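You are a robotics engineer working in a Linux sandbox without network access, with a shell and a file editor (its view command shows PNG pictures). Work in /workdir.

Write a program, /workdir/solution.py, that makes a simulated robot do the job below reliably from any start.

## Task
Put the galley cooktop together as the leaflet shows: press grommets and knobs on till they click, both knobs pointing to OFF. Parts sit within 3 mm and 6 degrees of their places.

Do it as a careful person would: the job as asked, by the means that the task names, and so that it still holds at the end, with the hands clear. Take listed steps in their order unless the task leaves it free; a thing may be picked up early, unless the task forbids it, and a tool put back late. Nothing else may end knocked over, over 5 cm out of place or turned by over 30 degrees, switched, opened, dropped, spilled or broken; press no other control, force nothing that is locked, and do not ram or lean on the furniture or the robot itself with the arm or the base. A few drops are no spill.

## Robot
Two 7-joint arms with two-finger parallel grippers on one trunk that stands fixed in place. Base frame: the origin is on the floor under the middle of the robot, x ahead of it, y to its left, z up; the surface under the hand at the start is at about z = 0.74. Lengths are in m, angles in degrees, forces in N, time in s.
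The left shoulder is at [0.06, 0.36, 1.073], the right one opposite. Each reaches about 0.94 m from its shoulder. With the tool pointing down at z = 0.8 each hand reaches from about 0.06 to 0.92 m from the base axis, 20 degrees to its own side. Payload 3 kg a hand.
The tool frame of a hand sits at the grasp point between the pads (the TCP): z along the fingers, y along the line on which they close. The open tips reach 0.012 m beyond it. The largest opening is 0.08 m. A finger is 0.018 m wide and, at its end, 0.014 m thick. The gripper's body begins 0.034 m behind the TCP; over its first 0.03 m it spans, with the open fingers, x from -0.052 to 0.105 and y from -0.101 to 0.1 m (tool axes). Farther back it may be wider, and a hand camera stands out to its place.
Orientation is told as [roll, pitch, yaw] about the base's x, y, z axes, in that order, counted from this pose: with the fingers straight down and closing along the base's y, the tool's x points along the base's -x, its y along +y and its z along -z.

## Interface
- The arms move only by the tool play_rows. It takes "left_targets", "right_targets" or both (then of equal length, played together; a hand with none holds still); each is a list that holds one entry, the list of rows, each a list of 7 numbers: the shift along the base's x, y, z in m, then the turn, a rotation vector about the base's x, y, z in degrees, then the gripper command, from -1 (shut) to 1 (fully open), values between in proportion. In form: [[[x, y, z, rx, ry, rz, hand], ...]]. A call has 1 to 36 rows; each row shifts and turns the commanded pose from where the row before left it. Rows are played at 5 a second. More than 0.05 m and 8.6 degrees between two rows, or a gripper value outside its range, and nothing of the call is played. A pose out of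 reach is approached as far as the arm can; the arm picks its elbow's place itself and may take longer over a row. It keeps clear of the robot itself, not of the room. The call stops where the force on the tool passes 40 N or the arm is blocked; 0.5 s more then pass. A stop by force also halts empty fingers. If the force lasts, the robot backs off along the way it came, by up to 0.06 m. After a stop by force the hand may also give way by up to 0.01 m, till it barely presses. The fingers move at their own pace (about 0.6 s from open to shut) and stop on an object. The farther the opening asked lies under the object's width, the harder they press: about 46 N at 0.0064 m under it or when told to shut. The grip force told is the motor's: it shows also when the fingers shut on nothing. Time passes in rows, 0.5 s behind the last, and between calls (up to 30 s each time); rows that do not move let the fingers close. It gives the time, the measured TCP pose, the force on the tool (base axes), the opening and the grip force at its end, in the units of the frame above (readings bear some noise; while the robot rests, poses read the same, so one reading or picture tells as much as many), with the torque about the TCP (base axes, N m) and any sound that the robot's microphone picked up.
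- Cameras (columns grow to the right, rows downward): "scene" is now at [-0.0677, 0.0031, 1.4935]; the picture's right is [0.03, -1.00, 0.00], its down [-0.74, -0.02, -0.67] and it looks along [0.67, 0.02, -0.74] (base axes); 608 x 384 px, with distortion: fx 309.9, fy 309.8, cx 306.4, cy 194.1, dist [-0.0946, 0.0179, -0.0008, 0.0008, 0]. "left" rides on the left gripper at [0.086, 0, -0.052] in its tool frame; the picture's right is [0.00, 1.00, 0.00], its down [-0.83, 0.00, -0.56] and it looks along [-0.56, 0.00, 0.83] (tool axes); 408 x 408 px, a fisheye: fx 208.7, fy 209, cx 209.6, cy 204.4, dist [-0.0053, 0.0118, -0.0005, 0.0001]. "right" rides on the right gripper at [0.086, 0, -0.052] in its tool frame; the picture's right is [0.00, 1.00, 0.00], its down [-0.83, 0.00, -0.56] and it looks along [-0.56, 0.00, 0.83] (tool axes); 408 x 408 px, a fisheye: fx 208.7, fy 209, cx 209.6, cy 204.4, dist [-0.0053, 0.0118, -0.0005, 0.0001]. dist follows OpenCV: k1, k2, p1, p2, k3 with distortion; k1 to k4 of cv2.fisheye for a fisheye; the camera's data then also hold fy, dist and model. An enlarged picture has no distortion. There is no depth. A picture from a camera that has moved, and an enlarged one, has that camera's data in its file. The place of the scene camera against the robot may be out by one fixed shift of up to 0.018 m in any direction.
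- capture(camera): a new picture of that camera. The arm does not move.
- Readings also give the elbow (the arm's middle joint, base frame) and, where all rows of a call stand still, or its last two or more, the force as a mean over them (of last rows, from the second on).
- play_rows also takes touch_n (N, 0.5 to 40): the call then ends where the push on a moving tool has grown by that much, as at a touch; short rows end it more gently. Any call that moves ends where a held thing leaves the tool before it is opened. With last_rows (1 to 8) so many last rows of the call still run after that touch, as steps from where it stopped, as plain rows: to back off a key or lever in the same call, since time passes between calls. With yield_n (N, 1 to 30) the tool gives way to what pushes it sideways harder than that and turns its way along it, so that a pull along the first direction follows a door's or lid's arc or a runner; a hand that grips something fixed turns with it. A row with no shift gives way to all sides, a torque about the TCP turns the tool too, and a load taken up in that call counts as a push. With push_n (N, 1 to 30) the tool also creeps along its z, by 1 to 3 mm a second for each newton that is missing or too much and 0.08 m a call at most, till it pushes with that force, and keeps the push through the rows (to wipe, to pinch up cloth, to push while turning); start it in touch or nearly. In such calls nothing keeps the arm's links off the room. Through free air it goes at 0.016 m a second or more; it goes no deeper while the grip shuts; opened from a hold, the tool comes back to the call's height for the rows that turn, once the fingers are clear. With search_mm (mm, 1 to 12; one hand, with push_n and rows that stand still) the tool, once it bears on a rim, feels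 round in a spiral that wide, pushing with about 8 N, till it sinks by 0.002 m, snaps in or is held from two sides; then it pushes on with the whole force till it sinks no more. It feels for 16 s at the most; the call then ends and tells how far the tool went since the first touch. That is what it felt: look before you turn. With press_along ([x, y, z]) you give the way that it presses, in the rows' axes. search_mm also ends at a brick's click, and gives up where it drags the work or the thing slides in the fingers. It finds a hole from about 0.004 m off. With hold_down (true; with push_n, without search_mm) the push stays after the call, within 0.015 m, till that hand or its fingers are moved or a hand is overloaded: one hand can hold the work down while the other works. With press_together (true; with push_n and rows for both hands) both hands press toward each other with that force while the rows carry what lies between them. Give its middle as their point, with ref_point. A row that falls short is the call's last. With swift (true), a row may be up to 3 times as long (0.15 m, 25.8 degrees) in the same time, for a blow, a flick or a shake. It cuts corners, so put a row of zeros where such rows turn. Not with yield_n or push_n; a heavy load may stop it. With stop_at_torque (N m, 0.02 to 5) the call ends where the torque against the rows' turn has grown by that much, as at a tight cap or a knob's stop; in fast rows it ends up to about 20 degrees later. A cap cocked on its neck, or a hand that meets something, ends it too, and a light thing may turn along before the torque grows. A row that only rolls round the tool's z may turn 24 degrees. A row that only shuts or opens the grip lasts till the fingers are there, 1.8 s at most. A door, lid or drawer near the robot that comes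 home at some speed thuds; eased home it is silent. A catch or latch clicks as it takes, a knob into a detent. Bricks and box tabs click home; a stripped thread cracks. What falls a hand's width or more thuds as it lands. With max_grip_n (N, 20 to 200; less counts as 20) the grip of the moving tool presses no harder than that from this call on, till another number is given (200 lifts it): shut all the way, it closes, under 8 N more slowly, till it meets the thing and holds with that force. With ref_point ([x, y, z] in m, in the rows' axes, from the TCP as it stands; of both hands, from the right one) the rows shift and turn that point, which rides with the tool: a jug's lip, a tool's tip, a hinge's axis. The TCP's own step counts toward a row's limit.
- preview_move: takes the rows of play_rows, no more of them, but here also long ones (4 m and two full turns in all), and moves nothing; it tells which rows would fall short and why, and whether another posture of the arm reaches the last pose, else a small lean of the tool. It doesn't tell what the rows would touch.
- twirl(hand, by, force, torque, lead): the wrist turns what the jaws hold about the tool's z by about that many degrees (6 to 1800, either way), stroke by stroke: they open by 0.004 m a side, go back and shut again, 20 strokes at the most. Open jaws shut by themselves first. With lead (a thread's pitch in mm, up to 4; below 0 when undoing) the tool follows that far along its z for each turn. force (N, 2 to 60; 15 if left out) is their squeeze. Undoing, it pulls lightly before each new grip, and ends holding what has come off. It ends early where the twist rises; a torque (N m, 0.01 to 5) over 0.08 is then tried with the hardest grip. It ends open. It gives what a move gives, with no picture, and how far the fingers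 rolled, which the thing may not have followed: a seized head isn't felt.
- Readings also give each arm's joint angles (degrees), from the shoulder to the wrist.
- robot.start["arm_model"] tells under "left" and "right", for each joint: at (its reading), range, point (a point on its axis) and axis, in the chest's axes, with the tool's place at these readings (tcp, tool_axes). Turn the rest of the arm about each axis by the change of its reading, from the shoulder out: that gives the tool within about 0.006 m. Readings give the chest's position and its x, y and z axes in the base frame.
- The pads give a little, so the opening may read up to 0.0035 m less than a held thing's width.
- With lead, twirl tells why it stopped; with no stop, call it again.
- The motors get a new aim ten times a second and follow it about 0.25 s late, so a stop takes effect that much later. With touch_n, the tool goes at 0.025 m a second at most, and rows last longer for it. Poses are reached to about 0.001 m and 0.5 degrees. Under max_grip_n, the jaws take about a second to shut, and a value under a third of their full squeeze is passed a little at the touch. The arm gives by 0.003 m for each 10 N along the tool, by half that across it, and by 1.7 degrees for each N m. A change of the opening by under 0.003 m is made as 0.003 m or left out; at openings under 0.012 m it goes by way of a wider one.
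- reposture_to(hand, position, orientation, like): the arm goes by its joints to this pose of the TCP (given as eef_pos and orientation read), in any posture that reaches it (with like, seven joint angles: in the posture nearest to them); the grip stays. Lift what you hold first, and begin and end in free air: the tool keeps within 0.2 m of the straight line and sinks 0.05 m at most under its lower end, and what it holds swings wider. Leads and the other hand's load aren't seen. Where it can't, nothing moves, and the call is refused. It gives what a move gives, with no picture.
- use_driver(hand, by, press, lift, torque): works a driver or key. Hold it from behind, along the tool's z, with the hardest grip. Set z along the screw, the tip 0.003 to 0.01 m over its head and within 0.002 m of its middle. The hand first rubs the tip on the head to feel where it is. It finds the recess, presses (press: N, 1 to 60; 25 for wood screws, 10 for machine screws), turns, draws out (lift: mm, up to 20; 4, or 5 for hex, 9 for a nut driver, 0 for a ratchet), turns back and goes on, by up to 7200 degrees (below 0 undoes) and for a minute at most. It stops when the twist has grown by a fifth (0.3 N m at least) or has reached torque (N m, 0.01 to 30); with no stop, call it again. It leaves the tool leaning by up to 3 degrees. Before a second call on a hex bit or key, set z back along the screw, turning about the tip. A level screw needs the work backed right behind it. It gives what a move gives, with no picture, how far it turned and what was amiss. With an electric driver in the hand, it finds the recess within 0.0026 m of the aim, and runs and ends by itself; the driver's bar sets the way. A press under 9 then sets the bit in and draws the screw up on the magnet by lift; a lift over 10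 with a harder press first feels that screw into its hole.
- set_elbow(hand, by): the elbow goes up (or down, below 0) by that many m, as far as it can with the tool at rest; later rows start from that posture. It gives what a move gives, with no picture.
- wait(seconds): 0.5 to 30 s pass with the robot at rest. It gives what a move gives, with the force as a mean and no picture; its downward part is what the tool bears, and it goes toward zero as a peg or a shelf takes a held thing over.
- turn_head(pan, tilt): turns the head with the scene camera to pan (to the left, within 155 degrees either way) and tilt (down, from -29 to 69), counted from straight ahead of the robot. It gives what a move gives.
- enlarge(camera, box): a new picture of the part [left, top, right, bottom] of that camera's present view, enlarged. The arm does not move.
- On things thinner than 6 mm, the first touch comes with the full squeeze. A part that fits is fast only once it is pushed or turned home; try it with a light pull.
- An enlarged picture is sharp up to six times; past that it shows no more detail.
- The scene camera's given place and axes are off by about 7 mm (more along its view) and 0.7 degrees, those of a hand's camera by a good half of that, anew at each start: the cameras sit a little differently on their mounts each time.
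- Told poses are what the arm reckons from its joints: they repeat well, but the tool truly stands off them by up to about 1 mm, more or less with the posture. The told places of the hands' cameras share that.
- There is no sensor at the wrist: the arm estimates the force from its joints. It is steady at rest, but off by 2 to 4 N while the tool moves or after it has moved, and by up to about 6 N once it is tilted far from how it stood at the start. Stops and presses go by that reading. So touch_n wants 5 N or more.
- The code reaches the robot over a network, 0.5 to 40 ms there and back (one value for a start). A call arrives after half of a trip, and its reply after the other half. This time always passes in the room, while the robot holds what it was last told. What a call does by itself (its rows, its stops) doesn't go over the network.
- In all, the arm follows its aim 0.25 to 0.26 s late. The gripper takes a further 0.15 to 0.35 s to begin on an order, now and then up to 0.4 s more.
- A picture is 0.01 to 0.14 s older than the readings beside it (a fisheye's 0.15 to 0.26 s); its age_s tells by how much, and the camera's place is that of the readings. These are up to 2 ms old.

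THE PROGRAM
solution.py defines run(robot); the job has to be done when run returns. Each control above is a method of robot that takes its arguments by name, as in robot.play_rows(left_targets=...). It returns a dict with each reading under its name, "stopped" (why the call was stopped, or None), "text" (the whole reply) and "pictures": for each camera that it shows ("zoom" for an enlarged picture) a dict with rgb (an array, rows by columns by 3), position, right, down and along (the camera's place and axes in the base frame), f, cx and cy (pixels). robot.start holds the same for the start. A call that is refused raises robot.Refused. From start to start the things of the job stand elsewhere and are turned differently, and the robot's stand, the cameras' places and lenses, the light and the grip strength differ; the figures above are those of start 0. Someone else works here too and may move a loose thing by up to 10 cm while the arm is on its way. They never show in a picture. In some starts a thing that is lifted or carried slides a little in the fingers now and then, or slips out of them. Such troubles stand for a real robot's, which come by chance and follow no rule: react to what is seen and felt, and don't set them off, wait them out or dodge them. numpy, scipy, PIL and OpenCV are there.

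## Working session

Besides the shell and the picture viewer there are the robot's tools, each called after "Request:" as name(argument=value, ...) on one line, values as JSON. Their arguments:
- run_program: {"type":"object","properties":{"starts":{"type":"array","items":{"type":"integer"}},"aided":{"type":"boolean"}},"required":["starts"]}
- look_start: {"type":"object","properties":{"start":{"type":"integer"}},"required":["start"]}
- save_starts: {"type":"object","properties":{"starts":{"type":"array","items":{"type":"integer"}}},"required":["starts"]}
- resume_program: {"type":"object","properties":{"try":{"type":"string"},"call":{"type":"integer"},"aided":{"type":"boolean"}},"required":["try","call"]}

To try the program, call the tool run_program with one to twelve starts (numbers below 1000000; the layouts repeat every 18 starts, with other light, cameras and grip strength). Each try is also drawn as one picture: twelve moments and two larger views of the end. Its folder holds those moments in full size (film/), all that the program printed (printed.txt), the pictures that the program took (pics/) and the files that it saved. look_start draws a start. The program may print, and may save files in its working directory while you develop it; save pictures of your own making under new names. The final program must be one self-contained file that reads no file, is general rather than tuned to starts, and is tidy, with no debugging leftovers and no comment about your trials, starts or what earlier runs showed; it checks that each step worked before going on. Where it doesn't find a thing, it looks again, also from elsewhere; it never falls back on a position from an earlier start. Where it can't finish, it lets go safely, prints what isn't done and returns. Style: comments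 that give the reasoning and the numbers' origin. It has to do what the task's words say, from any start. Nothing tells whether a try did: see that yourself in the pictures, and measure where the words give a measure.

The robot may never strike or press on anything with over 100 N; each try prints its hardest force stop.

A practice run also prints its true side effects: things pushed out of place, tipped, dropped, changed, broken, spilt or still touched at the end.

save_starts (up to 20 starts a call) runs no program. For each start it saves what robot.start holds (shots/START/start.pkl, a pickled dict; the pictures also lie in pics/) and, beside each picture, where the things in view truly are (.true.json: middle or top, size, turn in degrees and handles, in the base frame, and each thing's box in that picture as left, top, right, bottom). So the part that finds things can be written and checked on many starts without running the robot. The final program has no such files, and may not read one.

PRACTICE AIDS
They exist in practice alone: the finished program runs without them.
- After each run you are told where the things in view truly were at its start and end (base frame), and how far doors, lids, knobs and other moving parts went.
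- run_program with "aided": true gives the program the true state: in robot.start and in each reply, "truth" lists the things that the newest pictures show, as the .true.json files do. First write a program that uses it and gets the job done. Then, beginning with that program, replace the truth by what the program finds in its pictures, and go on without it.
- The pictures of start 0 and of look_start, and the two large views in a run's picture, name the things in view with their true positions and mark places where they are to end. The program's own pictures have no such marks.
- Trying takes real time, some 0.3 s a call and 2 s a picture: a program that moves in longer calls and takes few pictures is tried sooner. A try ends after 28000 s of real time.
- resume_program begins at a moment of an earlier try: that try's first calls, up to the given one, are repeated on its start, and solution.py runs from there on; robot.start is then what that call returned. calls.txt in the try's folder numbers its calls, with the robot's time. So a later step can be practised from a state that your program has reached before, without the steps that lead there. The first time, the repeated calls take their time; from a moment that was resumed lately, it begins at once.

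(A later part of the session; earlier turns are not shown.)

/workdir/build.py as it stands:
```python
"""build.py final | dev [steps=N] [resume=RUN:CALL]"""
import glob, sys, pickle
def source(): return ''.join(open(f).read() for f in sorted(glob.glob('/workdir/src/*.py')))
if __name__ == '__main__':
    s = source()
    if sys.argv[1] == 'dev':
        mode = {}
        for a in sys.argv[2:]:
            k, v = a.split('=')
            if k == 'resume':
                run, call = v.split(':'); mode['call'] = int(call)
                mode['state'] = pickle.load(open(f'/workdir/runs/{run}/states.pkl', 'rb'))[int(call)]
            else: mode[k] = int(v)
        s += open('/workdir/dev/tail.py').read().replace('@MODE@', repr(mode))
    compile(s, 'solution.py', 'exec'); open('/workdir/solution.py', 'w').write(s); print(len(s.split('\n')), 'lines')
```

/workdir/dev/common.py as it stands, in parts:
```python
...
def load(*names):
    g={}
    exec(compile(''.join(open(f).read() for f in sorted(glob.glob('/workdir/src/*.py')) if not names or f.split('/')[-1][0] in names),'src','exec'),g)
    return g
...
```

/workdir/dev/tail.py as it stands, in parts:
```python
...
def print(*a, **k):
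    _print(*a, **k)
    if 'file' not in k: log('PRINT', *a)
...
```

```bash
cd /workdir && cat dev/tail.py; cat src/g_plan.py
```

```text
# ===== development harness =====
import pickle, time, traceback, sys
MODE = @MODE@
class Recorder:
    def __init__(s, robot):
        s.robot, s.start, s.Refused, s.n, s.clock = robot, robot.start, robot.Refused, 0, 0
        s.f = open('rec.pkl', 'wb'); s.dump('start', {}, robot.start)
    def dump(s, name, kw, r):
        r = dict(r)
        if r.get('pictures'):
            r['pictures'] = {k: dict(p, rgb=cv2.imencode('.png', np.asarray(p['rgb']))[1]) for k, p in r['pictures'].items()}
        pickle.dump((name, kw, r), s.f); s.f.flush()
    def __getattr__(s, name):
        def call(**kw):
            r = getattr(s.robot, name)(**kw); s.n += 1; s.clock = r.get('clock', s.clock); s.dump(name, kw, r)
            if (r.get('stopped') and 'as much as was asked' not in r['stopped']) or r.get('heard') or 'fall short' in r['text']:
                log('   !', name, {k: v for k, v in kw.items() if 'targets' not in k}, str(r.get('stopped')).split(': ',1)[-1].split('; the comm')[0][:110], r.get('heard', ''), r['text'][:250] if name == 'preview_move' else '')
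            return r
        return call
LOG = None; ROBOT = None; CPU0 = time.process_time()
def log(*a):
    print(f'[{ROBOT.n} {ROBOT.clock:.0f}s cpu{time.process_time()-CPU0:.0f}]', *a, file=LOG, flush=True)
def vec(T):
    return f'{(T[:3,3]*1000).round(1).tolist()} {(Rotation.from_matrix(T[:3,:3]).as_rotvec()/DEG).round(1).tolist()}'
def tvec(T):
    return f'{(T[:3,3]*1000).round(1).tolist()} rpy{Rotation.from_matrix((T@TOOL_DOWN)[:3,:3]).as_euler("xyz",degrees=True).round(0).tolist()}'
def pstr(p):
    return f'{p.kind.name} mid{(p.middle*1000).round(1).tolist()} tilt{angle_between(p.T[:3,2],UP)/DEG:.0f} merit{p.merit*1000:.0f}'
def wrap(owner, name, before=None, after=None):
    f = owner[name] if isinstance(owner, dict) else getattr(owner, name)
    def w(*a, **k):
        c = before(*a, **k) if before else None
        r = f(*a, **k)
        if after: after(r, c, *a, **k)
        return r
    owner.__setitem__(name, w) if isinstance(owner, dict) else setattr(owner, name, w)
G = globals(); LAST = {}
def keep(r, c, *a):
    if r.merit > LAST.get('m', -9): LAST.update(m=r.merit, s=r.score)
wrap(G, 'judge', after=keep)
wrap(Head, 'find_cooktop', after=lambda r, c, h: log('cooktop', vec(h.bench.cooktop)))
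wrap(Head, 'find_leaflet', after=lambda r, c, h: log('leaflet', None if h.bench.leaflet is None else vec(h.bench.leaflet)))
wrap(Head, 'find_parts', after=lambda r, c, h: log('parts', *['\n      ' + pstr(p) for p in h.bench.parts if p.seat is None], '\n   missing', [k.name for k in h.bench.missing()]))
wrap(Job, 'search_by_hand', before=lambda j, k: set(k) & set(j.bench.missing()), after=lambda r, c, j, k: c and log('by hand', *['\n      ' + pstr(p) for p in j.bench.parts if p.seat is None], '\n   missing', [k.name for k in j.bench.missing()]))
wrap(G, 'calibrate', after=lambda r, c, arm, T: log('calibrated', arm.side, 'mount', vec(arm.mount), 'cooktop', vec(r)))
wrap(G, 'look_at', before=lambda arm, p, b: (LAST.clear(), p.middle)[1], after=lambda r, c, arm, p, b: log('  look', r, f'score {LAST.get("s",0):.2f}', pstr(p), 'moved', ((p.middle - c) * 1000).round(1).tolist()))
wrap(G, 'look_at_load', before=lambda arm, v: (LAST.clear(), arm.hold)[1], after=lambda r, c, arm, v: log('  load', r, f'score {LAST.get("s",0):.2f}', 'w', arm.width, 'shift', ((carry(arm.hold, arm.load.kind.shape.middle) - carry(c, arm.load.kind.shape.middle)) * 1000).round(1).tolist(), 'turn', (turn_between(c, arm.hold) / DEG).round(1).tolist()))
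wrap(G, 'drift_at', after=lambda r, c, p, v, b: log('  drift', ((carry(r, p) - p) * 1000).round(1).tolist(), round(np.arctan2(r[1, 0], r[0, 0]) / DEG, 2)))
wrap(Job, 'plan', after=lambda r, c, j, p, arms: log(' plan', pstr(p), None if r is None else f'{r.arm.side} cost {r.cost:.1f} seat {r.goal.seat} grasp {tvec(r.grasp)} place {tvec(r.target @ r.handle)}'))
wrap(Job, 'take', after=lambda r, c, j, p, plan: log('  gripped', plan.arm.width, plan.arm.squeeze, 'off', ((plan.arm.tool - plan.grasp)[:3, 3] * 1000).round(1).tolist()))
wrap(Job, 'lower', after=lambda r, c, j, arm, tool, entry: log('  lowered', r, 'off', ((arm.tool - tool)[:3, 3] * 1000).round(1).tolist()))
wrap(G, 'offset', after=lambda r, c, *a: log(f'  offset {(r[0]*1000).round(1).tolist()} mm {r[1]/DEG:.1f} deg'))
wrap(Arm, 'unwind', before=lambda a: a.joints, after=lambda r, c, a: log('  unwound', a.side, c.round().tolist(), a.joints.round().tolist()))
wrap(Job, 'press', before=lambda j, p: log(' press', pstr(p)))
def state(j):
    b = j.bench
    return dict(cooktop=b.cooktop, leaflet=b.leaflet, parts=[dict(p.__dict__, kind=KINDS.index(p.kind)) for p in b.parts], seen=j.head.cooktop_seen,
                blanks=[dict(p.__dict__, kind=KINDS.index(p.kind)) for p in b.blanks],
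                lens=dict(j.head.lens, rgb=np.zeros(j.head.lens['rgb'].shape[:2] + (0,))),
                arms=[dict({k: v for k, v in a.__dict__.items() if k != 'robot'}, grip=None, load=None, lens=dict(a.lens, rgb=np.zeros((408, 408, 0)))) for a in j.arms])
def restore(robot, S):
    j = Job.__new__(Job); j.searches = 1; j.bench = b = Bench(); j.head = Head(robot, b); j.head.lens, j.head.cooktop_seen = S['lens'], S['seen']
    b.cooktop, b.leaflet = S['cooktop'], S['leaflet']; j.arms = []
    for d in S['parts']:
        p = Part(None, None); p.__dict__.update(d, kind=KINDS[d['kind']]); b.parts.append(p)
    for d in S.get('blanks', []):
        p = Part(None, None); p.__dict__.update(d, kind=KINDS[d['kind']]); b.blanks.append(p)
    for d in S['arms']:
        a = Arm.__new__(Arm); a.__dict__.update(d, robot=robot); a.read(robot.start); j.arms.append(a)
    return j
STATES = {}
def checkpoint(j, *a):
    STATES[ROBOT.n] = pickle.dumps(state(j)); log('== advance')
    if isinstance(ROBOT, Recorder): pickle.dump(STATES, open('states.pkl', 'wb'))
wrap(Job, 'advance', before=checkpoint)
class Enough(Exception): pass
COUNT = dict(survey=0, drops=0)
def capped(j, kinds):
    COUNT['survey'] += 1
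    if COUNT['survey'] > MODE.get('cap', 99): j.park(); raise Enough()
wrap(Job, 'survey', before=capped)
wrap(Head, 'follow_cooktop', before=lambda h: h.bench.cooktop, after=lambda r, c, h: c is not h.bench.cooktop and log('cooktop moved to', vec(h.bench.cooktop)))
if 'drop' in MODE:
    _play = Arm.play; RNG = []
    def play(arm, poses, **o):
        if not RNG: RNG.append(np.random.default_rng(int(abs(ROBOT.start['pictures']['scene']['position'][0]) * 1e6)))
        if arm.load is None or len(poses) < 6 or o or sys._getframe(1).f_code.co_name != 'travel' or COUNT['drops'] >= MODE.get('drops', 3) or RNG[0].random() > MODE['drop'] / 100:
            return _play(arm, poses, **o)
        k = RNG[0].integers(2, len(poses)); COUNT['drops'] += 1; was = arm.opening
        if k: _play(arm, poses[:k])
        log('FORCED DROP', arm.load.kind.name, tvec(arm.tool)); arm.opening = min(arm.width + 0.01, 0.08); _play(arm, poses[k:k + 2]); arm.open_to(was); arm.stay(2)
        return 'dropped'
    Arm.play = play
_print = print
def print(*a, **k):
    _print(*a, **k)
    if 'file' not in k: log('PRINT', *a)
def run(robot, recorded=True):
    global LOG, ROBOT
    ROBOT = robot = Recorder(robot) if recorded else robot
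    LOG = open('log.txt', 'w') if recorded else sys.stdout
    try:
        if 'state' in MODE:
            job = restore(robot, pickle.loads(MODE['state'])); job.prepare = lambda: None; ROBOT.n = MODE['call']
        else:
            job = Job(robot)
        if 'gather' in MODE:
            G['spot_parts'] = lambda *a: []
            if MODE['gather'] == 0: Job.search_by_hand = lambda j, k: None
        if 'steps' in MODE: del STEPS[MODE['steps']:]
        if MODE.get('steps') == 0: wrap(Job, 'assemble', before=checkpoint)
        job.work()
    except Exception:
        print(traceback.format_exc()[-1500:])
    log('end')
# ---------------------------------------------------------------------------
# Planning: which hand holds a part how, and where it takes it
# ---------------------------------------------------------------------------

STANDOFF = 0.03                             # the hand looks from this far before it takes a part
BERTH = 0.005                               # the open pads' distance from the part
HOVER = 0.014                               # a carried part waits this far over its place's entry


def approach(tool):
    """The way out of a grasp: as nearly up as the open fingers can slide along the part."""
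    closing = tool[..., :3, 1]
    return unit(UP - closing[..., 2:] * closing)


def pose_costs(arm, tools, terrain, tips):
    """What speaks against each pose of the tool; endless if it is out of reach or touches anything.

    tips are the points on the fingers.
    """
    costs = np.full(len(tools), np.inf)
    alive = np.flatnonzero((tools[:, 2, 2] < -np.cos(65 * DEG)) & (abs(tools[:, 2, 1]) < np.sin(32 * DEG)))
    if len(alive):
        costs[alive] = arm.strain(tools[alive]) + 8 * tools[alive, 2, 1] ** 2
    # Changing hands takes time, and a hand that is already there had best stay turned as it is.
    costs += 0.8 * arm.is_parked()
    there = np.linalg.norm(tools[:, :3, 3] - arm.tool[:3, 3], axis=1) < 0.05
    costs[there] += 2 * np.linalg.norm(tools[there, :3, :3] - arm.tool[:3, :3], axis=(1, 2)) - 1
    # Points, the heights they keep over, the least gap and the gap that is ample.
    for points, heights, least, ample in ((tips, terrain.tight, 0.0004, 0.002), (BULK, terrain.wide, 0.003, 0.012)):
        alive = np.flatnonzero(np.isfinite(costs))
        gaps = terrain.gaps(tools[alive], points, heights)
        costs[alive] += np.where(gaps < least, np.inf, 1.5 * np.maximum((ample - gaps) / (ample - least), 0))
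    alive = np.flatnonzero(np.isfinite(costs))
    if len(alive):
        # The wrist is a ball of 65 mm; its lowest point and a ring round it stand for it.
        wrists = np.tile(np.eye(4), (len(alive), 1, 1))
        wrists[:, :3, 3] = arm.posture(tools[alive])[0]
        ball = np.vstack([ring(0, 0, -0.04, 0.055)[::6], (0, 0, -0.068)])
        costs[alive[terrain.gaps(wrists, ball, terrain.wide) < 0.012]] = np.inf
    return costs


def finger_sweep(grip):
    """Points on the fingers from holding a part to standing open round it."""
    return np.vstack([fingers(grip.width), fingers(grip.width + 2 * BERTH)])


def grasps(arm, part, grip, terrain):
    """For each of the grip's handles the best pose to take the part by it, and its cost."""
    turns, tips = part.kind.turns, finger_sweep(grip)
    tools = products(part.T @ turns, grip.handles)
    costs = pose_costs(arm, tools, terrain, tips)
    alive = np.flatnonzero(np.isfinite(costs))
    before = tools[alive].copy()
    before[:, :3, 3] += approach(before) * 0.012
    costs[alive[terrain.gaps(before, tips, terrain.tight) < 0.0004]] = np.inf
    # The camera should have a clear view of the part from where the hand waits.
    before[:, :3, 3] += approach(before) * (STANDOFF - 0.012)
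    sight = np.linspace(CAMERA_IN_TOOL, (0, 0, 0.005 + STANDOFF), 25)[:-3]
    costs[alive] += 2.0 * (terrain.gaps(before, sight, terrain.tight) < 0)
    costs = costs.reshape(len(turns), -1) + grip.costs
    best = costs.argmin(0), np.arange(len(grip.handles))
    return tools.reshape(len(turns), -1, 4, 4)[best], costs[best]


class Goal:
    """A place for a part: a seat, or a spot to rest it on. All of poses will do for it."""

    def __init__(self, poses, cost=0.0, seat=None):
        self.poses, self.cost, self.seat = poses, cost, seat


def seat_goals(bench, kind):
    return [Goal(bench.cooktop @ kind.seats[number] @ kind.turns, seat=number) for number in bench.open_seats(kind)]


def rest_goals(bench, kind, terrain, stances, near):
    """Flat, free spots of the plate and the board, for the part in these stances; nearest first."""
    stances = [pose((*-carry(T, kind.shape.middle)[:2], 0.0005 - carry(T, kind.shape.skin)[:, 2].min())) @ T
               for T in stances]
    radius = np.linalg.norm(carry(stances[-1], kind.shape.skin)[:, :2], axis=1).max() + 0.012
    patch = np.vstack([ring(0, 0, 0, r)[::3] for r in np.linspace(0, radius, int(radius / 0.004) + 1)])
    spots = []
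    for x, y in grid(span(0.15, 0.03), span(0.42, 0.03)):
        cells = terrain.cells(x + patch[:, 0], y + patch[:, 1])
        floor = terrain.ground[cells].min()
        if terrain.tight[cells].max() < floor + 0.001 \
                and np.linalg.norm(np.array(HOLES) * MM - (x, y), axis=1).min() > radius + 0.006:
            spots.append(bench.cooktop @ pose((x, y, floor)))
    spots.sort(key=lambda spot: np.linalg.norm((spot[:3, 3] - near)[:2]))
    poses = products(turns_about_z(12), stances)
    return [Goal(spot @ poses, 3 * np.linalg.norm((spot[:3, 3] - near)[:2])) for spot in spots]


def placings(arm, grip, handles, goal, terrain, drop=0.0):
    """For each handle the best of the goal's poses for the part, and its cost.

    drop is how far short of its place the part may be let go, if the fingertips come down first.
    """
    tools = raised(products(goal.poses, handles), drop)
    costs = pose_costs(arm, tools, terrain, finger_sweep(grip)) + goal.cost
    if goal.seat is not None:
        # A camera that is tipped down toward the plate can't tell where a seat is.
        costs += 30 * np.minimum(tools[:, 2, 0], 0) ** 2
    costs = costs.reshape(len(goal.poses), -1)
    return goal.poses[costs.argmin(0)], costs.min(0)


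class Plan:
    """The arm takes the part with its tool at grasp and brings the part to target, a pose of the goal."""

    def __init__(self, cost, arm, grip, handle, grasp, goal, target):
        self.cost, self.arm, self.grip, self.handle, self.grasp = cost, arm, grip, handle, grasp
        self.goal, self.target = goal, target


def plans_to(goals, arms, part, grips, terrain):
    """The best plan for each goal and arm, best first, with the first of the grips that has any."""
    for grip in grips:
        options, plans = [(arm, *grasps(arm, part, grip, terrain)) for arm in arms], []
        # One that hangs over an edge may have to be held with the fingertips under its underside.
        for drop in (0, 0.003):
            for arm, tools, costs in options:
                usable = np.argsort(costs)[:min(np.isfinite(costs).sum(), 600)]
                for goal in goals if len(usable) else ():
                    targets, more = placings(arm, grip, grip.handles[usable], goal, terrain, drop)
                    k = np.argmin(costs[usable] + more)
                    if np.isfinite(more[k]):
                        plans.append(Plan(costs[usable[k]] + more[k], arm, grip, grip.handles[usable[k]],
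                                          tools[usable[k]], goal, targets[k]))
            if plans:
                return sorted(plans, key=lambda plan: plan.cost)
    return []


def plan_for(part, arms, bench, terrain, may_shift=True):
    """The next move that brings this part nearer to a seat, or None.

    Where no hand can take it there at once, it is rested on the way. A hand that leans one way
    as it takes a part and the other way as it sets it down turns it by a quarter; so one on its
    head is laid on its side, and one on its side stood up. Failing that it is only shifted: into
    the open, or to where the other hand reaches it.
    """
    kind = part.kind
    plans = plans_to(seat_goals(bench, kind), arms, part, kind.grips[:1], terrain)
    if plans:
        return plans[0]
    quarters, fallback = round(angle_between(part.T[:3, 2], UP) / (90 * DEG)), None
    for stance in range(max(quarters - 1, 0), quarters + may_shift):
        rests = rest_goals(bench, kind, terrain, kind.resting[stance], carry(bench.cooktop, (-0.06, 0, 0)))
        for first in range(0, min(len(rests), 80), 20):
            for plan in plans_to(rests[first:first + 20], arms, part, kind.grips, terrain)[:3]:
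                # Off its head is a gain in any case; other moves should leave a way to go on.
                if (quarters, stance) == (2, 1) or plan_for(Part(kind, plan.target), arms, bench, terrain, False):
                    return plan
                fallback = fallback or plan
    return fallback if may_shift else None


def rest_for_load(arm, bench, terrain):
    """A pose in which to rest the part in the hand as it is now held, or None."""
    kind = arm.load.kind
    for stances in kind.resting:
        for goal in rest_goals(bench, kind, terrain, stances, arm.tool[:3, 3]):
            targets, costs = placings(arm, arm.grip, [inverse(arm.hold)], goal, terrain, drop=0.008)
            if np.isfinite(costs[0]):
                return targets[0]
    return None


def cheapest(arms, tools, terrain, opening, extra=0.0):
    """The arm and the one of these poses that suit best, or None."""
    costs = np.array([pose_costs(arm, tools, terrain, fingers(opening)) + extra for arm in arms])
    arm, tool = np.unravel_index(costs.argmin(), costs.shape)
    return (arms[arm], tools[tool]) if np.isfinite(costs.min()) else None


def vantage(arms, point, distance, terrain):
    """An arm and a pose from which its camera looks steeply down on the point, or None."""
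    leans = [pitched(lean) @ TOOL_DOWN for lean in (34, 17, 0, -17)]
    cameras = products(turns_about_z(24), leans) @ arms[0].camera_in_tool
    cameras[:, :3, 3] = point - distance * cameras[:, :3, 2]
    sight = np.outer(np.linspace(0, distance - 0.04, 40), UP)
    extra = 8 * angle_between(cameras[:, :3, 2], -UP) + 10 * (terrain.gaps(cameras, sight, terrain.wide) < 0)
    return cheapest(arms, cameras @ inverse(arms[0].camera_in_tool), terrain, 0.08, extra)


def route(arm, goal, terrain):
    """Poses that take the tool to the goal just over all that is on the way.

    The hand keeps low, so that a part that slips doesn't fall far.
    """
    way = arm.swing(arm.tool, goal, 80)
    if terrain is None:
        return arm.in_rows(way)
    run = np.r_[0, np.cumsum(np.linalg.norm(np.diff(way[:, :2, 3], axis=0), axis=1)
                             + 0.1 * np.linalg.norm(np.diff(way[:, :3, 1], axis=0), axis=1))]
    load = [] if arm.load is None else [carry(arm.hold, arm.load.kind.shape.skin)]
    points = np.vstack([BULK, fingers(arm.width), fingers(arm.opening), *load])
    # A short hop needs no more berth than the poses at its ends have. A longer way stays over the
    # plate's level, and so over any loose part, even one that was moved since it was seen.
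    heights, berth = (terrain.tight, 0.003) if run[-1] < 0.02 else (np.maximum(terrain.wide, 0), 0.012)
    needed = way[:, 2, 3] + berth - terrain.gaps(way, points, heights)
    # The arm rounds corners off, so it rises early and sinks late, on a slope of 1.
    distance = abs(run[:, None] - run)
    way[:, 2, 3] = np.maximum(way[:, 2, 3], np.max(needed - np.maximum(distance - 0.025, 0), axis=1))
    up = [*arm.line(arm.tool, way[0]), way[0]] if way[0, 2, 3] > arm.tool[2, 3] + 0.002 else []
    down = [way[-1], *arm.line(way[-1], goal, 0.025)] if way[-1, 2, 3] > goal[2, 3] + 0.0005 else []
    return [*up, *arm.in_rows(way), *down]
```

```bash
cd /workdir && cp solution.py final_019.py && cat > solution.py <<'E'
def run(robot):
    s = robot.start
    print({k: v for k, v in s.items() if k.startswith('right') or k in ('stopped', 'heard', 'clock')})
    print([ (t['name'], t['centre']) for t in s.get('truth', []) if 'grommet' in t['name']][:6] if 'truth' in s else '')
    robot.capture(camera='right')
E
python - <<'E'
import cv2, numpy as np
ims=[cv2.imread(f'/workdir/runs/019_start101/pics/{n}_zoom.png') for n in ('092','108')]
h=600
cv2.imwrite('/workdir/dev/m.png',np.hstack([cv2.resize(i,(int(i.shape[1]*h/i.shape[0]),h)) for i in ims]))
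E
```

```text
(no output)
```

View /workdir/dev/m.png

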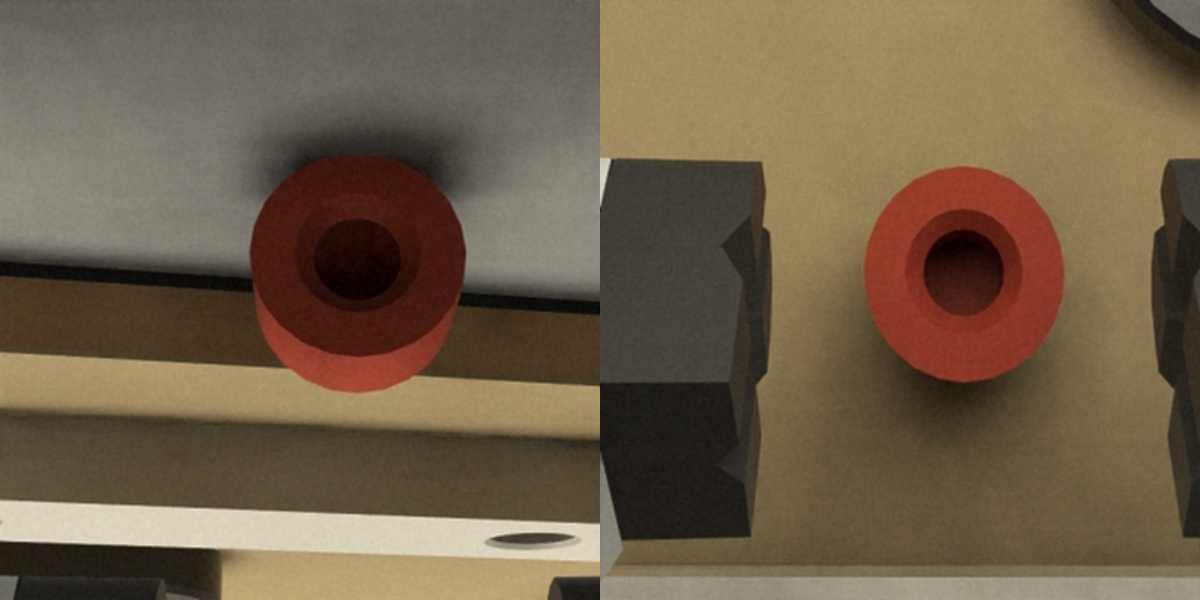

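Request:
resume_program(try="019_start101", call=83)

```text
start 101: the program ran to its end; ended at 155 s after 1 calls; force stops 1, the hardest at 44 N; side effects: hb grommet2 is still touched; picture: runs/020_start101/film.png
truly, at the start (base frame, m): pan support middle [0.309, 0.377, 0.772], turned -66.0 degrees; pan support middle [0.569, 0.424, 0.772], turned -47.0 degrees; large burner crown middle [0.581, -0.02, 0.759], turned 176.0 degrees; large burner disc middle [0.501, -0.182, 0.756], turned -119.0 degrees; small burner crown middle [0.425, -0.155, 0.759], turned -90.0 degrees; small burner disc middle [0.425, -0.245, 0.756], turned -90.0 degrees; knob bezel middle [0.425, -0.352, 0.752], turned 142.0 degrees; knob bezel middle [0.355, -0.24, 0.753], turned -90.0 degrees; rubber grommet middle [0.278, -0.339, 0.758], turned 8.0 degrees; rubber grommet middle [0.339, -0.371, 0.748], turned -169.0 degrees; rubber grommet middle [0.234, -0.288, 0.748], turned -97.0 degrees; rubber grommet middle [0.57, -0.174, 0.758], turned -104.0 degrees; cooktop knob middle [0.243, -0.204, 0.758], turned -72.0 degrees; cooktop knob middle [0.344, -0.138, 0.762], turned 86.0 degrees; cooktop body middle [0.41, 0.08, 0.783], turned -90.0 degrees; cooktop kit board middle [0.42, 0.08, 0.75], turned -90.0 degrees
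truly, at the end (base frame, m): pan support middle [0.309, 0.377, 0.772], turned -66.0 degrees; pan support middle [0.569, 0.424, 0.772], turned -47.0 degrees; large burner crown middle [0.581, -0.02, 0.759], turned 176.0 degrees; large burner disc middle [0.501, -0.182, 0.756], turned -119.0 degrees; small burner crown middle [0.425, -0.155, 0.759], turned -90.0 degrees; small burner disc middle [0.425, -0.245, 0.756], turned -90.0 degrees; knob bezel middle [0.425, -0.352, 0.752], turned 142.0 degrees; knob bezel middle [0.355, -0.24, 0.753], turned -90.0 degrees; rubber grommet middle [0.278, -0.339, 0.758], turned 8.0 degrees; rubber grommet middle [0.339, -0.371, 0.748], turned -169.0 degrees; rubber grommet middle [0.5, 0.105, 0.798], turned -75.0 degrees; rubber grommet middle [0.57, -0.174, 0.758], turned -104.0 degrees; cooktop knob middle [0.243, -0.204, 0.758], turned -72.0 degrees; cooktop knob middle [0.344, -0.138, 0.762], turned 86.0 degrees
{'stopped': None, 'clock': 154.5, 'right_eef_pos': [0.3413, -0.3824, 0.7568], 'right_orientation': [-0.1, -29.9, 100.8], 'right_contact_force': [0.4, 2.6, 3.6], 'right_mean force': [0.4, 2.48, 3.62], 'right_moment': [-0.43, 0.01, 0.15], 'right_gripper_width': 0.0152, 'right_grasp_force': 2.7, 'right_joint angles': [-44.8, 17.7, 30.5, 161.4, 48.6, 24.3, -163.3], 'right_elbow': [0.206, -0.4462, 1.3521], "right joints allow a turn about the tool's z of": [290.0, -130.0]}
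```

```bash
cd /workdir && cat solution.py | head -8 && ls -la final_019.py && cmp final_019.py runs/019_start101/solution.py && echo "final_019.py is what ran in batch 019" && diff -r src src_019 && echo "src unchanged"; ls runs | tail -4
```

```text
def run(robot):
    s = robot.start
    print({k: v for k, v in s.items() if k.startswith('right') or k in ('stopped', 'heard', 'clock')})
    print([ (t['name'], t['centre']) for t in s.get('truth', []) if 'grommet' in t['name']][:6] if 'truth' in s else '')
    robot.capture(camera='right')
-rw-r--r-- 1 agent agent 98726 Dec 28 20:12 final_019.py
final_019.py is what ran in batch 019
src unchanged
019_start109
019_start110
019_start111
020_start101
```

Request:
resume_program(try="019_start101", call=85)

```text
start 101: the program ran to its end; ended at 155 s after 1 calls; force stops 0; side effects: hb grommet2 is still touched; picture: runs/021_start101/film.png
truly, at the start (base frame, m): pan support middle [0.309, 0.377, 0.772], turned -66.0 degrees; pan support middle [0.569, 0.424, 0.772], turned -47.0 degrees; large burner crown middle [0.581, -0.02, 0.759], turned 176.0 degrees; large burner disc middle [0.501, -0.182, 0.756], turned -119.0 degrees; small burner crown middle [0.425, -0.155, 0.759], turned -90.0 degrees; small burner disc middle [0.425, -0.245, 0.756], turned -90.0 degrees; knob bezel middle [0.425, -0.352, 0.752], turned 142.0 degrees; knob bezel middle [0.355, -0.24, 0.753], turned -90.0 degrees; rubber grommet middle [0.278, -0.339, 0.758], turned 8.0 degrees; rubber grommet middle [0.339, -0.371, 0.748], turned -169.0 degrees; rubber grommet middle [0.234, -0.288, 0.748], turned -97.0 degrees; rubber grommet middle [0.57, -0.174, 0.758], turned -104.0 degrees; cooktop knob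 middle [0.243, -0.204, 0.758], turned -72.0 degrees; cooktop knob middle [0.344, -0.138, 0.762], turned 86.0 degrees; cooktop body middle [0.41, 0.08, 0.783], turned -90.0 degrees; cooktop kit board middle [0.42, 0.08, 0.75], turned -90.0 degrees
truly, at the end (base frame, m): pan support middle [0.309, 0.377, 0.772], turned -66.0 degrees; pan support middle [0.569, 0.424, 0.772], turned -47.0 degrees; large burner crown middle [0.581, -0.02, 0.759], turned 176.0 degrees; large burner disc middle [0.501, -0.182, 0.756], turned -119.0 degrees; small burner crown middle [0.425, -0.155, 0.759], turned -90.0 degrees; small burner disc middle [0.425, -0.245, 0.756], turned -90.0 degrees; knob bezel middle [0.425, -0.352, 0.752], turned 142.0 degrees; knob bezel middle [0.355, -0.24, 0.753], turned -90.0 degrees; rubber grommet middle [0.278, -0.339, 0.758], turned 8.0 degrees; rubber grommet middle [0.338, -0.371, 0.775], turned -169.0 degrees; rubber grommet middle [0.5, 0.105, 0.798], turned -75.0 degrees; rubber grommet middle [0.57, -0.174, 0.758], turned -104.0 degrees; cooktop knob middle [0.243, -0.204, 0.758], turned -72.0 degrees; cooktop knob middle [0.344, -0.138, 0.762], turned 86.0 degrees
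{'stopped': 'stopped in row 1 (right hand): the held thing left the tool; the commanded pose is now the measured one', 'clock': 155.3, 'right_eef_pos': [0.3406, -0.3832, 0.7832], 'right_orientation': [-0.1, -29.9, 100.8], 'right_contact_force': [-0.5, 2.0, 1.1], 'right_moment': [-0.1, -0.24, 0.11], 'right_gripper_width': 0.0151, 'right_grasp_force': 1.8, 'right_joint angles': [-45.1, 10.1, 31.4, 163.4, 48.2, 29.8, -160.9], 'right_elbow': [0.1791, -0.4181, 1.3721], "right joints allow a turn about the tool's z of": [280.0, -50.0]}
```

Request:
resume_program(try="019_start101", call=72)

```text
start 101: the program ran to its end; ended at 145 s after 1 calls; force stops 1, the hardest at 44 N; side effects: hb grommet3 is still touched; picture: runs/022_start101/film.png
truly, at the start (base frame, m): pan support middle [0.309, 0.377, 0.772], turned -66.0 degrees; pan support middle [0.569, 0.424, 0.772], turned -47.0 degrees; large burner crown middle [0.581, -0.02, 0.759], turned 176.0 degrees; large burner disc middle [0.501, -0.182, 0.756], turned -119.0 degrees; small burner crown middle [0.425, -0.155, 0.759], turned -90.0 degrees; small burner disc middle [0.425, -0.245, 0.756], turned -90.0 degrees; knob bezel middle [0.425, -0.352, 0.752], turned 142.0 degrees; knob bezel middle [0.355, -0.24, 0.753], turned -90.0 degrees; rubber grommet middle [0.278, -0.339, 0.758], turned 8.0 degrees; rubber grommet middle [0.339, -0.371, 0.748], turned -169.0 degrees; rubber grommet middle [0.234, -0.288, 0.748], turned -97.0 degrees; rubber grommet middle [0.57, -0.174, 0.758], turned -104.0 degrees; cooktop knob middle [0.243, -0.204, 0.758], turned -72.0 degrees; cooktop knob middle [0.344, -0.138, 0.762], turned 86.0 degrees; cooktop body middle [0.41, 0.08,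 0.783], turned -90.0 degrees; cooktop kit board middle [0.42, 0.08, 0.75], turned -90.0 degrees
truly, at the end (base frame, m): pan support middle [0.309, 0.377, 0.772], turned -66.0 degrees; pan support middle [0.569, 0.424, 0.772], turned -47.0 degrees; large burner crown middle [0.581, -0.02, 0.759], turned 176.0 degrees; large burner disc middle [0.501, -0.182, 0.756], turned -119.0 degrees; small burner crown middle [0.425, -0.155, 0.759], turned -90.0 degrees; small burner disc middle [0.425, -0.245, 0.756], turned -90.0 degrees; knob bezel middle [0.425, -0.352, 0.752], turned 142.0 degrees; knob bezel middle [0.355, -0.24, 0.753], turned -90.0 degrees; rubber grommet middle [0.278, -0.339, 0.758], turned 8.0 degrees; rubber grommet middle [0.339, -0.371, 0.748], turned -169.0 degrees; rubber grommet middle [0.5, 0.105, 0.798], turned -75.0 degrees; rubber grommet middle [0.57, -0.174, 0.758], turned -104.0 degrees; cooktop knob middle [0.243, -0.204, 0.758], turned -72.0 degrees; cooktop knob middle [0.344, -0.138, 0.762], turned 86.0 degrees; cooktop body middle [0.41, 0.08, 0.783], turned -90.0 degrees; cooktop kit board middle [0.42, 0.08, 0.75], turned -90.0 degrees
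{'stopped': 'stopped in row 7 (right hand): the force on the tool passed its limit at 44 N (the readings are from after the stop); the commanded pose is now the measured one', 'clock': 144.5, 'right_eef_pos': [0.501, 0.1048, 0.8193], 'right_orientation': [0.0, 0.1, 60.2], 'right_contact_force': [-1.4, 1.0, 8.4], 'right_moment': [-0.26, -0.21, -0.06], 'right_gripper_width': 0.0, 'right_grasp_force': 35.2, 'right_joint angles': [38.6, 36.5, 8.3, 106.0, -8.1, 38.2, -8.5], 'right_elbow': [0.2511, -0.1931, 1.2781], "right joints allow a turn about the tool's z of": [160.0, -230.0], 'heard': 'snap'}
```

```bash
cd /workdir && python build.py final && cmp solution.py final_019.py && echo restored
cd dev && export OMP_NUM_THREADS=1 && cat > presses.py <<'E'
import pickle, glob, collections, numpy as np
tot=collections.Counter()
for f in sorted(glob.glob('/workdir/runs/01[4-8]_*/rec.pkl')):
    recs=[]
    with open(f,'rb') as h:
        while True:
            try: n,kw,r=pickle.load(h); r.pop('pictures',None); r.pop('truth',None); recs.append((n,kw,r))
            except EOFError: break
    out=[]
    for i,(n,kw,r) in enumerate(recs):
        if kw.get('push_n')==30:
            side='left' if 'left_targets' in kw else 'right'
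            F=r[f'{side}_contact_force'][2]
            if r.get('heard'): out.append(f'30({F:.0f})'); tot['30']+=1
            else:
                r2=recs[i+1][2]; k='extra' if r2.get('heard') else 'NONE'; tot[k]+=1
                out.append(f'{k}({F:.0f}->{str(r2.get("stopped"))[60:90] if r2.get("stopped") else round(r2[side+"_contact_force"][2])})')
    print(f.split('/')[-2],*out)
print(tot)
E
python presses.py
```

```text
1973 lines
restored
014_start36 30(28) 30(30) 30(31) 30(30)
014_start37
014_start39 30(28) 30(28) 30(29) 30(30) 30(29) 30(30)
014_start41 30(30) 30(29) 30(31) 30(29) 30(29) 30(31)
014_start44
014_start45 30(29) 30(29) 30(31) 30(28)
014_start48 30(29) 30(30) 30(30)
014_start53 30(30) 30(29)
016_start36 30(31) 30(30) 30(31) 30(32) 30(31) 30(29)
016_start37 30(30)
016_start44 30(29) 30(26) 30(31) 30(27) 30(1)
016_start45 30(28) 30(30) 30(31) 30(32) 30(31) 30(29)
016_start46 30(27) 30(28) 30(34) 30(27) 30(30)
016_start47 30(33) 30(30) 30(27) 30(31) 30(28) 30(0)
016_start48 30(29) 30(30) 30(28) 30(28) 30(31) 30(29)
016_start53 30(28) 30(28) 30(26) 30(29) 30(32)
017_start37 30(28) 30(28) 30(27) 30(30) 30(32)
017_start38 30(26) 30(29) 30(31) 30(30) 30(29)
017_start40 30(28) 30(29) 30(32) 30(31) 30(29)
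017_start42 30(29) 30(29) 30(28) 30(31) 30(29)
017_start43 30(31) 30(31) 30(31) 30(27) 30(30) 30(30)
017_start49 30(29) 30(35) 30(26) 30(32) 30(28) 30(30)
017_start50 30(28) 30(29) 30(29) 30(28) 30(30) 30(30)
017_start52 30(36) 30(30) 30(32) 30(28) 30(31) 30(30)
018_start57 30(31) 30(28) 30(27) 30(29) 30(30)
018_start59 30(33) 30(29) 30(29) 30(35) 30(30) 30(28)
018_start62 30(34) 30(31) 30(26) 30(31) 30(29) 30(30)
018_start63 30(31) 30(34) 30(28) 30(27) 30(29) 30(30)
018_start64 30(31) 30(30) 30(30) 30(31) 30(5)
018_start65 30(33) 30(28) 30(-0) 30(29) 30(28) 30(29)
018_start66 30(30) 30(29) 30(33) 30(30) 30(29) 30(30)
018_start69 30(33) 30(30) 30(28) 30(32) 30(32) 30(30)
Counter({'30': 155})
```

```bash
cd /workdir/runs && ls 019_start106/film 019_start106/pics | grep -v json | tr '\n' ' ' | cut -c1-1500; echo; cat 019_start106/pics/008_zoom.json | head -c 700; echo; for r in 019_start1*; do echo $r $(grep -c play_rows $r/calls.txt); done
```

```text
019_start106/film: 00_0s.png 01_40s.png 02_66s.png 03_82s.png 04_101s.png 05_127s.png 06_151s.png 07_193s.png 08_229s.png 09_271s.png 10_336s.png 11_381s.png  019_start106/pics: 000_left.png 000_right.png 000_scene.png 007_scene.png 008_zoom.png 009_zoom.png 010_zoom.png 011_zoom.png 012_zoom.png 013_zoom.png 014_zoom.png 015_zoom.png 016_zoom.png 020_zoom.png 021_zoom.png 028_zoom.png 029_zoom.png 034_zoom.png 044_zoom.png 045_zoom.png 051_zoom.png 062_zoom.png 072_zoom.png 073_zoom.png 079_zoom.png 090_zoom.png 099_zoom.png 100_zoom.png 106_zoom.png 118_zoom.png 127_zoom.png 128_zoom.png 133_zoom.png 144_zoom.png 153_zoom.png 154_zoom.png 160_zoom.png 165_zoom.png 174_zoom.png 175_zoom.png 180_zoom.png 189_zoom.png 195_zoom.png 204_zoom.png 205_zoom.png 210_zoom.png 218_zoom.png 227_zoom.png 228_zoom.png 233_zoom.png 238_zoom.png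 247_zoom.png 248_zoom.png 255_zoom.png 262_zoom.png 271_zoom.png 272_zoom.png 277_zoom.png 283_zoom.png 291_zoom.png 292_zoom.png 298_zoom.png 303_zoom.png 311_zoom.png 312_zoom.png 318_zoom.png 323_zoom.png 331_zoom.png 332_zoom.png 338_zoom.png 348_zoom.png 357_zoom.png 358_zoom.png 363_zoom.png 

{"position": [-0.0745, 0.0064, 1.4851], "right": [0.0714, -0.9974, 0.0], "down": [-0.7974, -0.0571, -0.6008], "along": [0.5992, 0.0429, -0.7994], "f": 473.9, "cx": 308.9, "cy": 190.7, "age_s": 0.023}
019_start100 178
019_start101 185
019_start102 176
019_start103 164
019_start104 167
019_start105 158
019_start106 162
019_start107 184
019_start108 161
019_start109 192
019_start110 160
019_start111 191
```

```bash
cd /workdir/dev && python - <<'E'
import cv2, glob, json, numpy as np, os
# crop each late hand picture round the grommet that the end list leaves out (large burner's far one)
body={106:(.46,.03),107:(.41,.08),108:(.61,-.02),109:(.41,.13),110:(.46,.13)}
rows=[]
for s,(bx,by) in body.items():
    P=np.array([bx+.0325+.0575,by+.082-.0575,.803]); best=[]
    fs=sorted(glob.glob(f'/workdir/runs/019_start{s}/pics/*_zoom.png'))
    for f in fs[len(fs)*6//10:]:
        j=json.load(open(f[:-3]+'json')); d=P-j['position']; z=d@j['along']
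        if z<=0: continue
        u,v=j['cx']+j['f']*(d@j['right'])/z, j['cy']+j['f']*(d@j['down'])/z
        im=cv2.imread(f); r=int(j['f']*.022/z)
        if r<u<im.shape[1]-r and r<v<im.shape[0]-r:
            c=cv2.resize(im[int(v)-r:int(v)+r,int(u)-r:int(u)+r],(200,200))
            red=((c[...,2]>1.6*c[...,1].astype(float))&(c[...,2]>70)).mean()
            if red>.03:
                cv2.putText(c,f'{s}:{os.path.basename(f)[:3]}',(3,16),0,.5,(0,255,255),1); best.append(c)
    best=best[-5:]; best+=[np.zeros((200,200,3),np.uint8)]*(5-len(best)); rows.append(np.hstack(best))
cv2.imwrite('m.png',np.vstack(rows))
E
```

```text
(no output)
```

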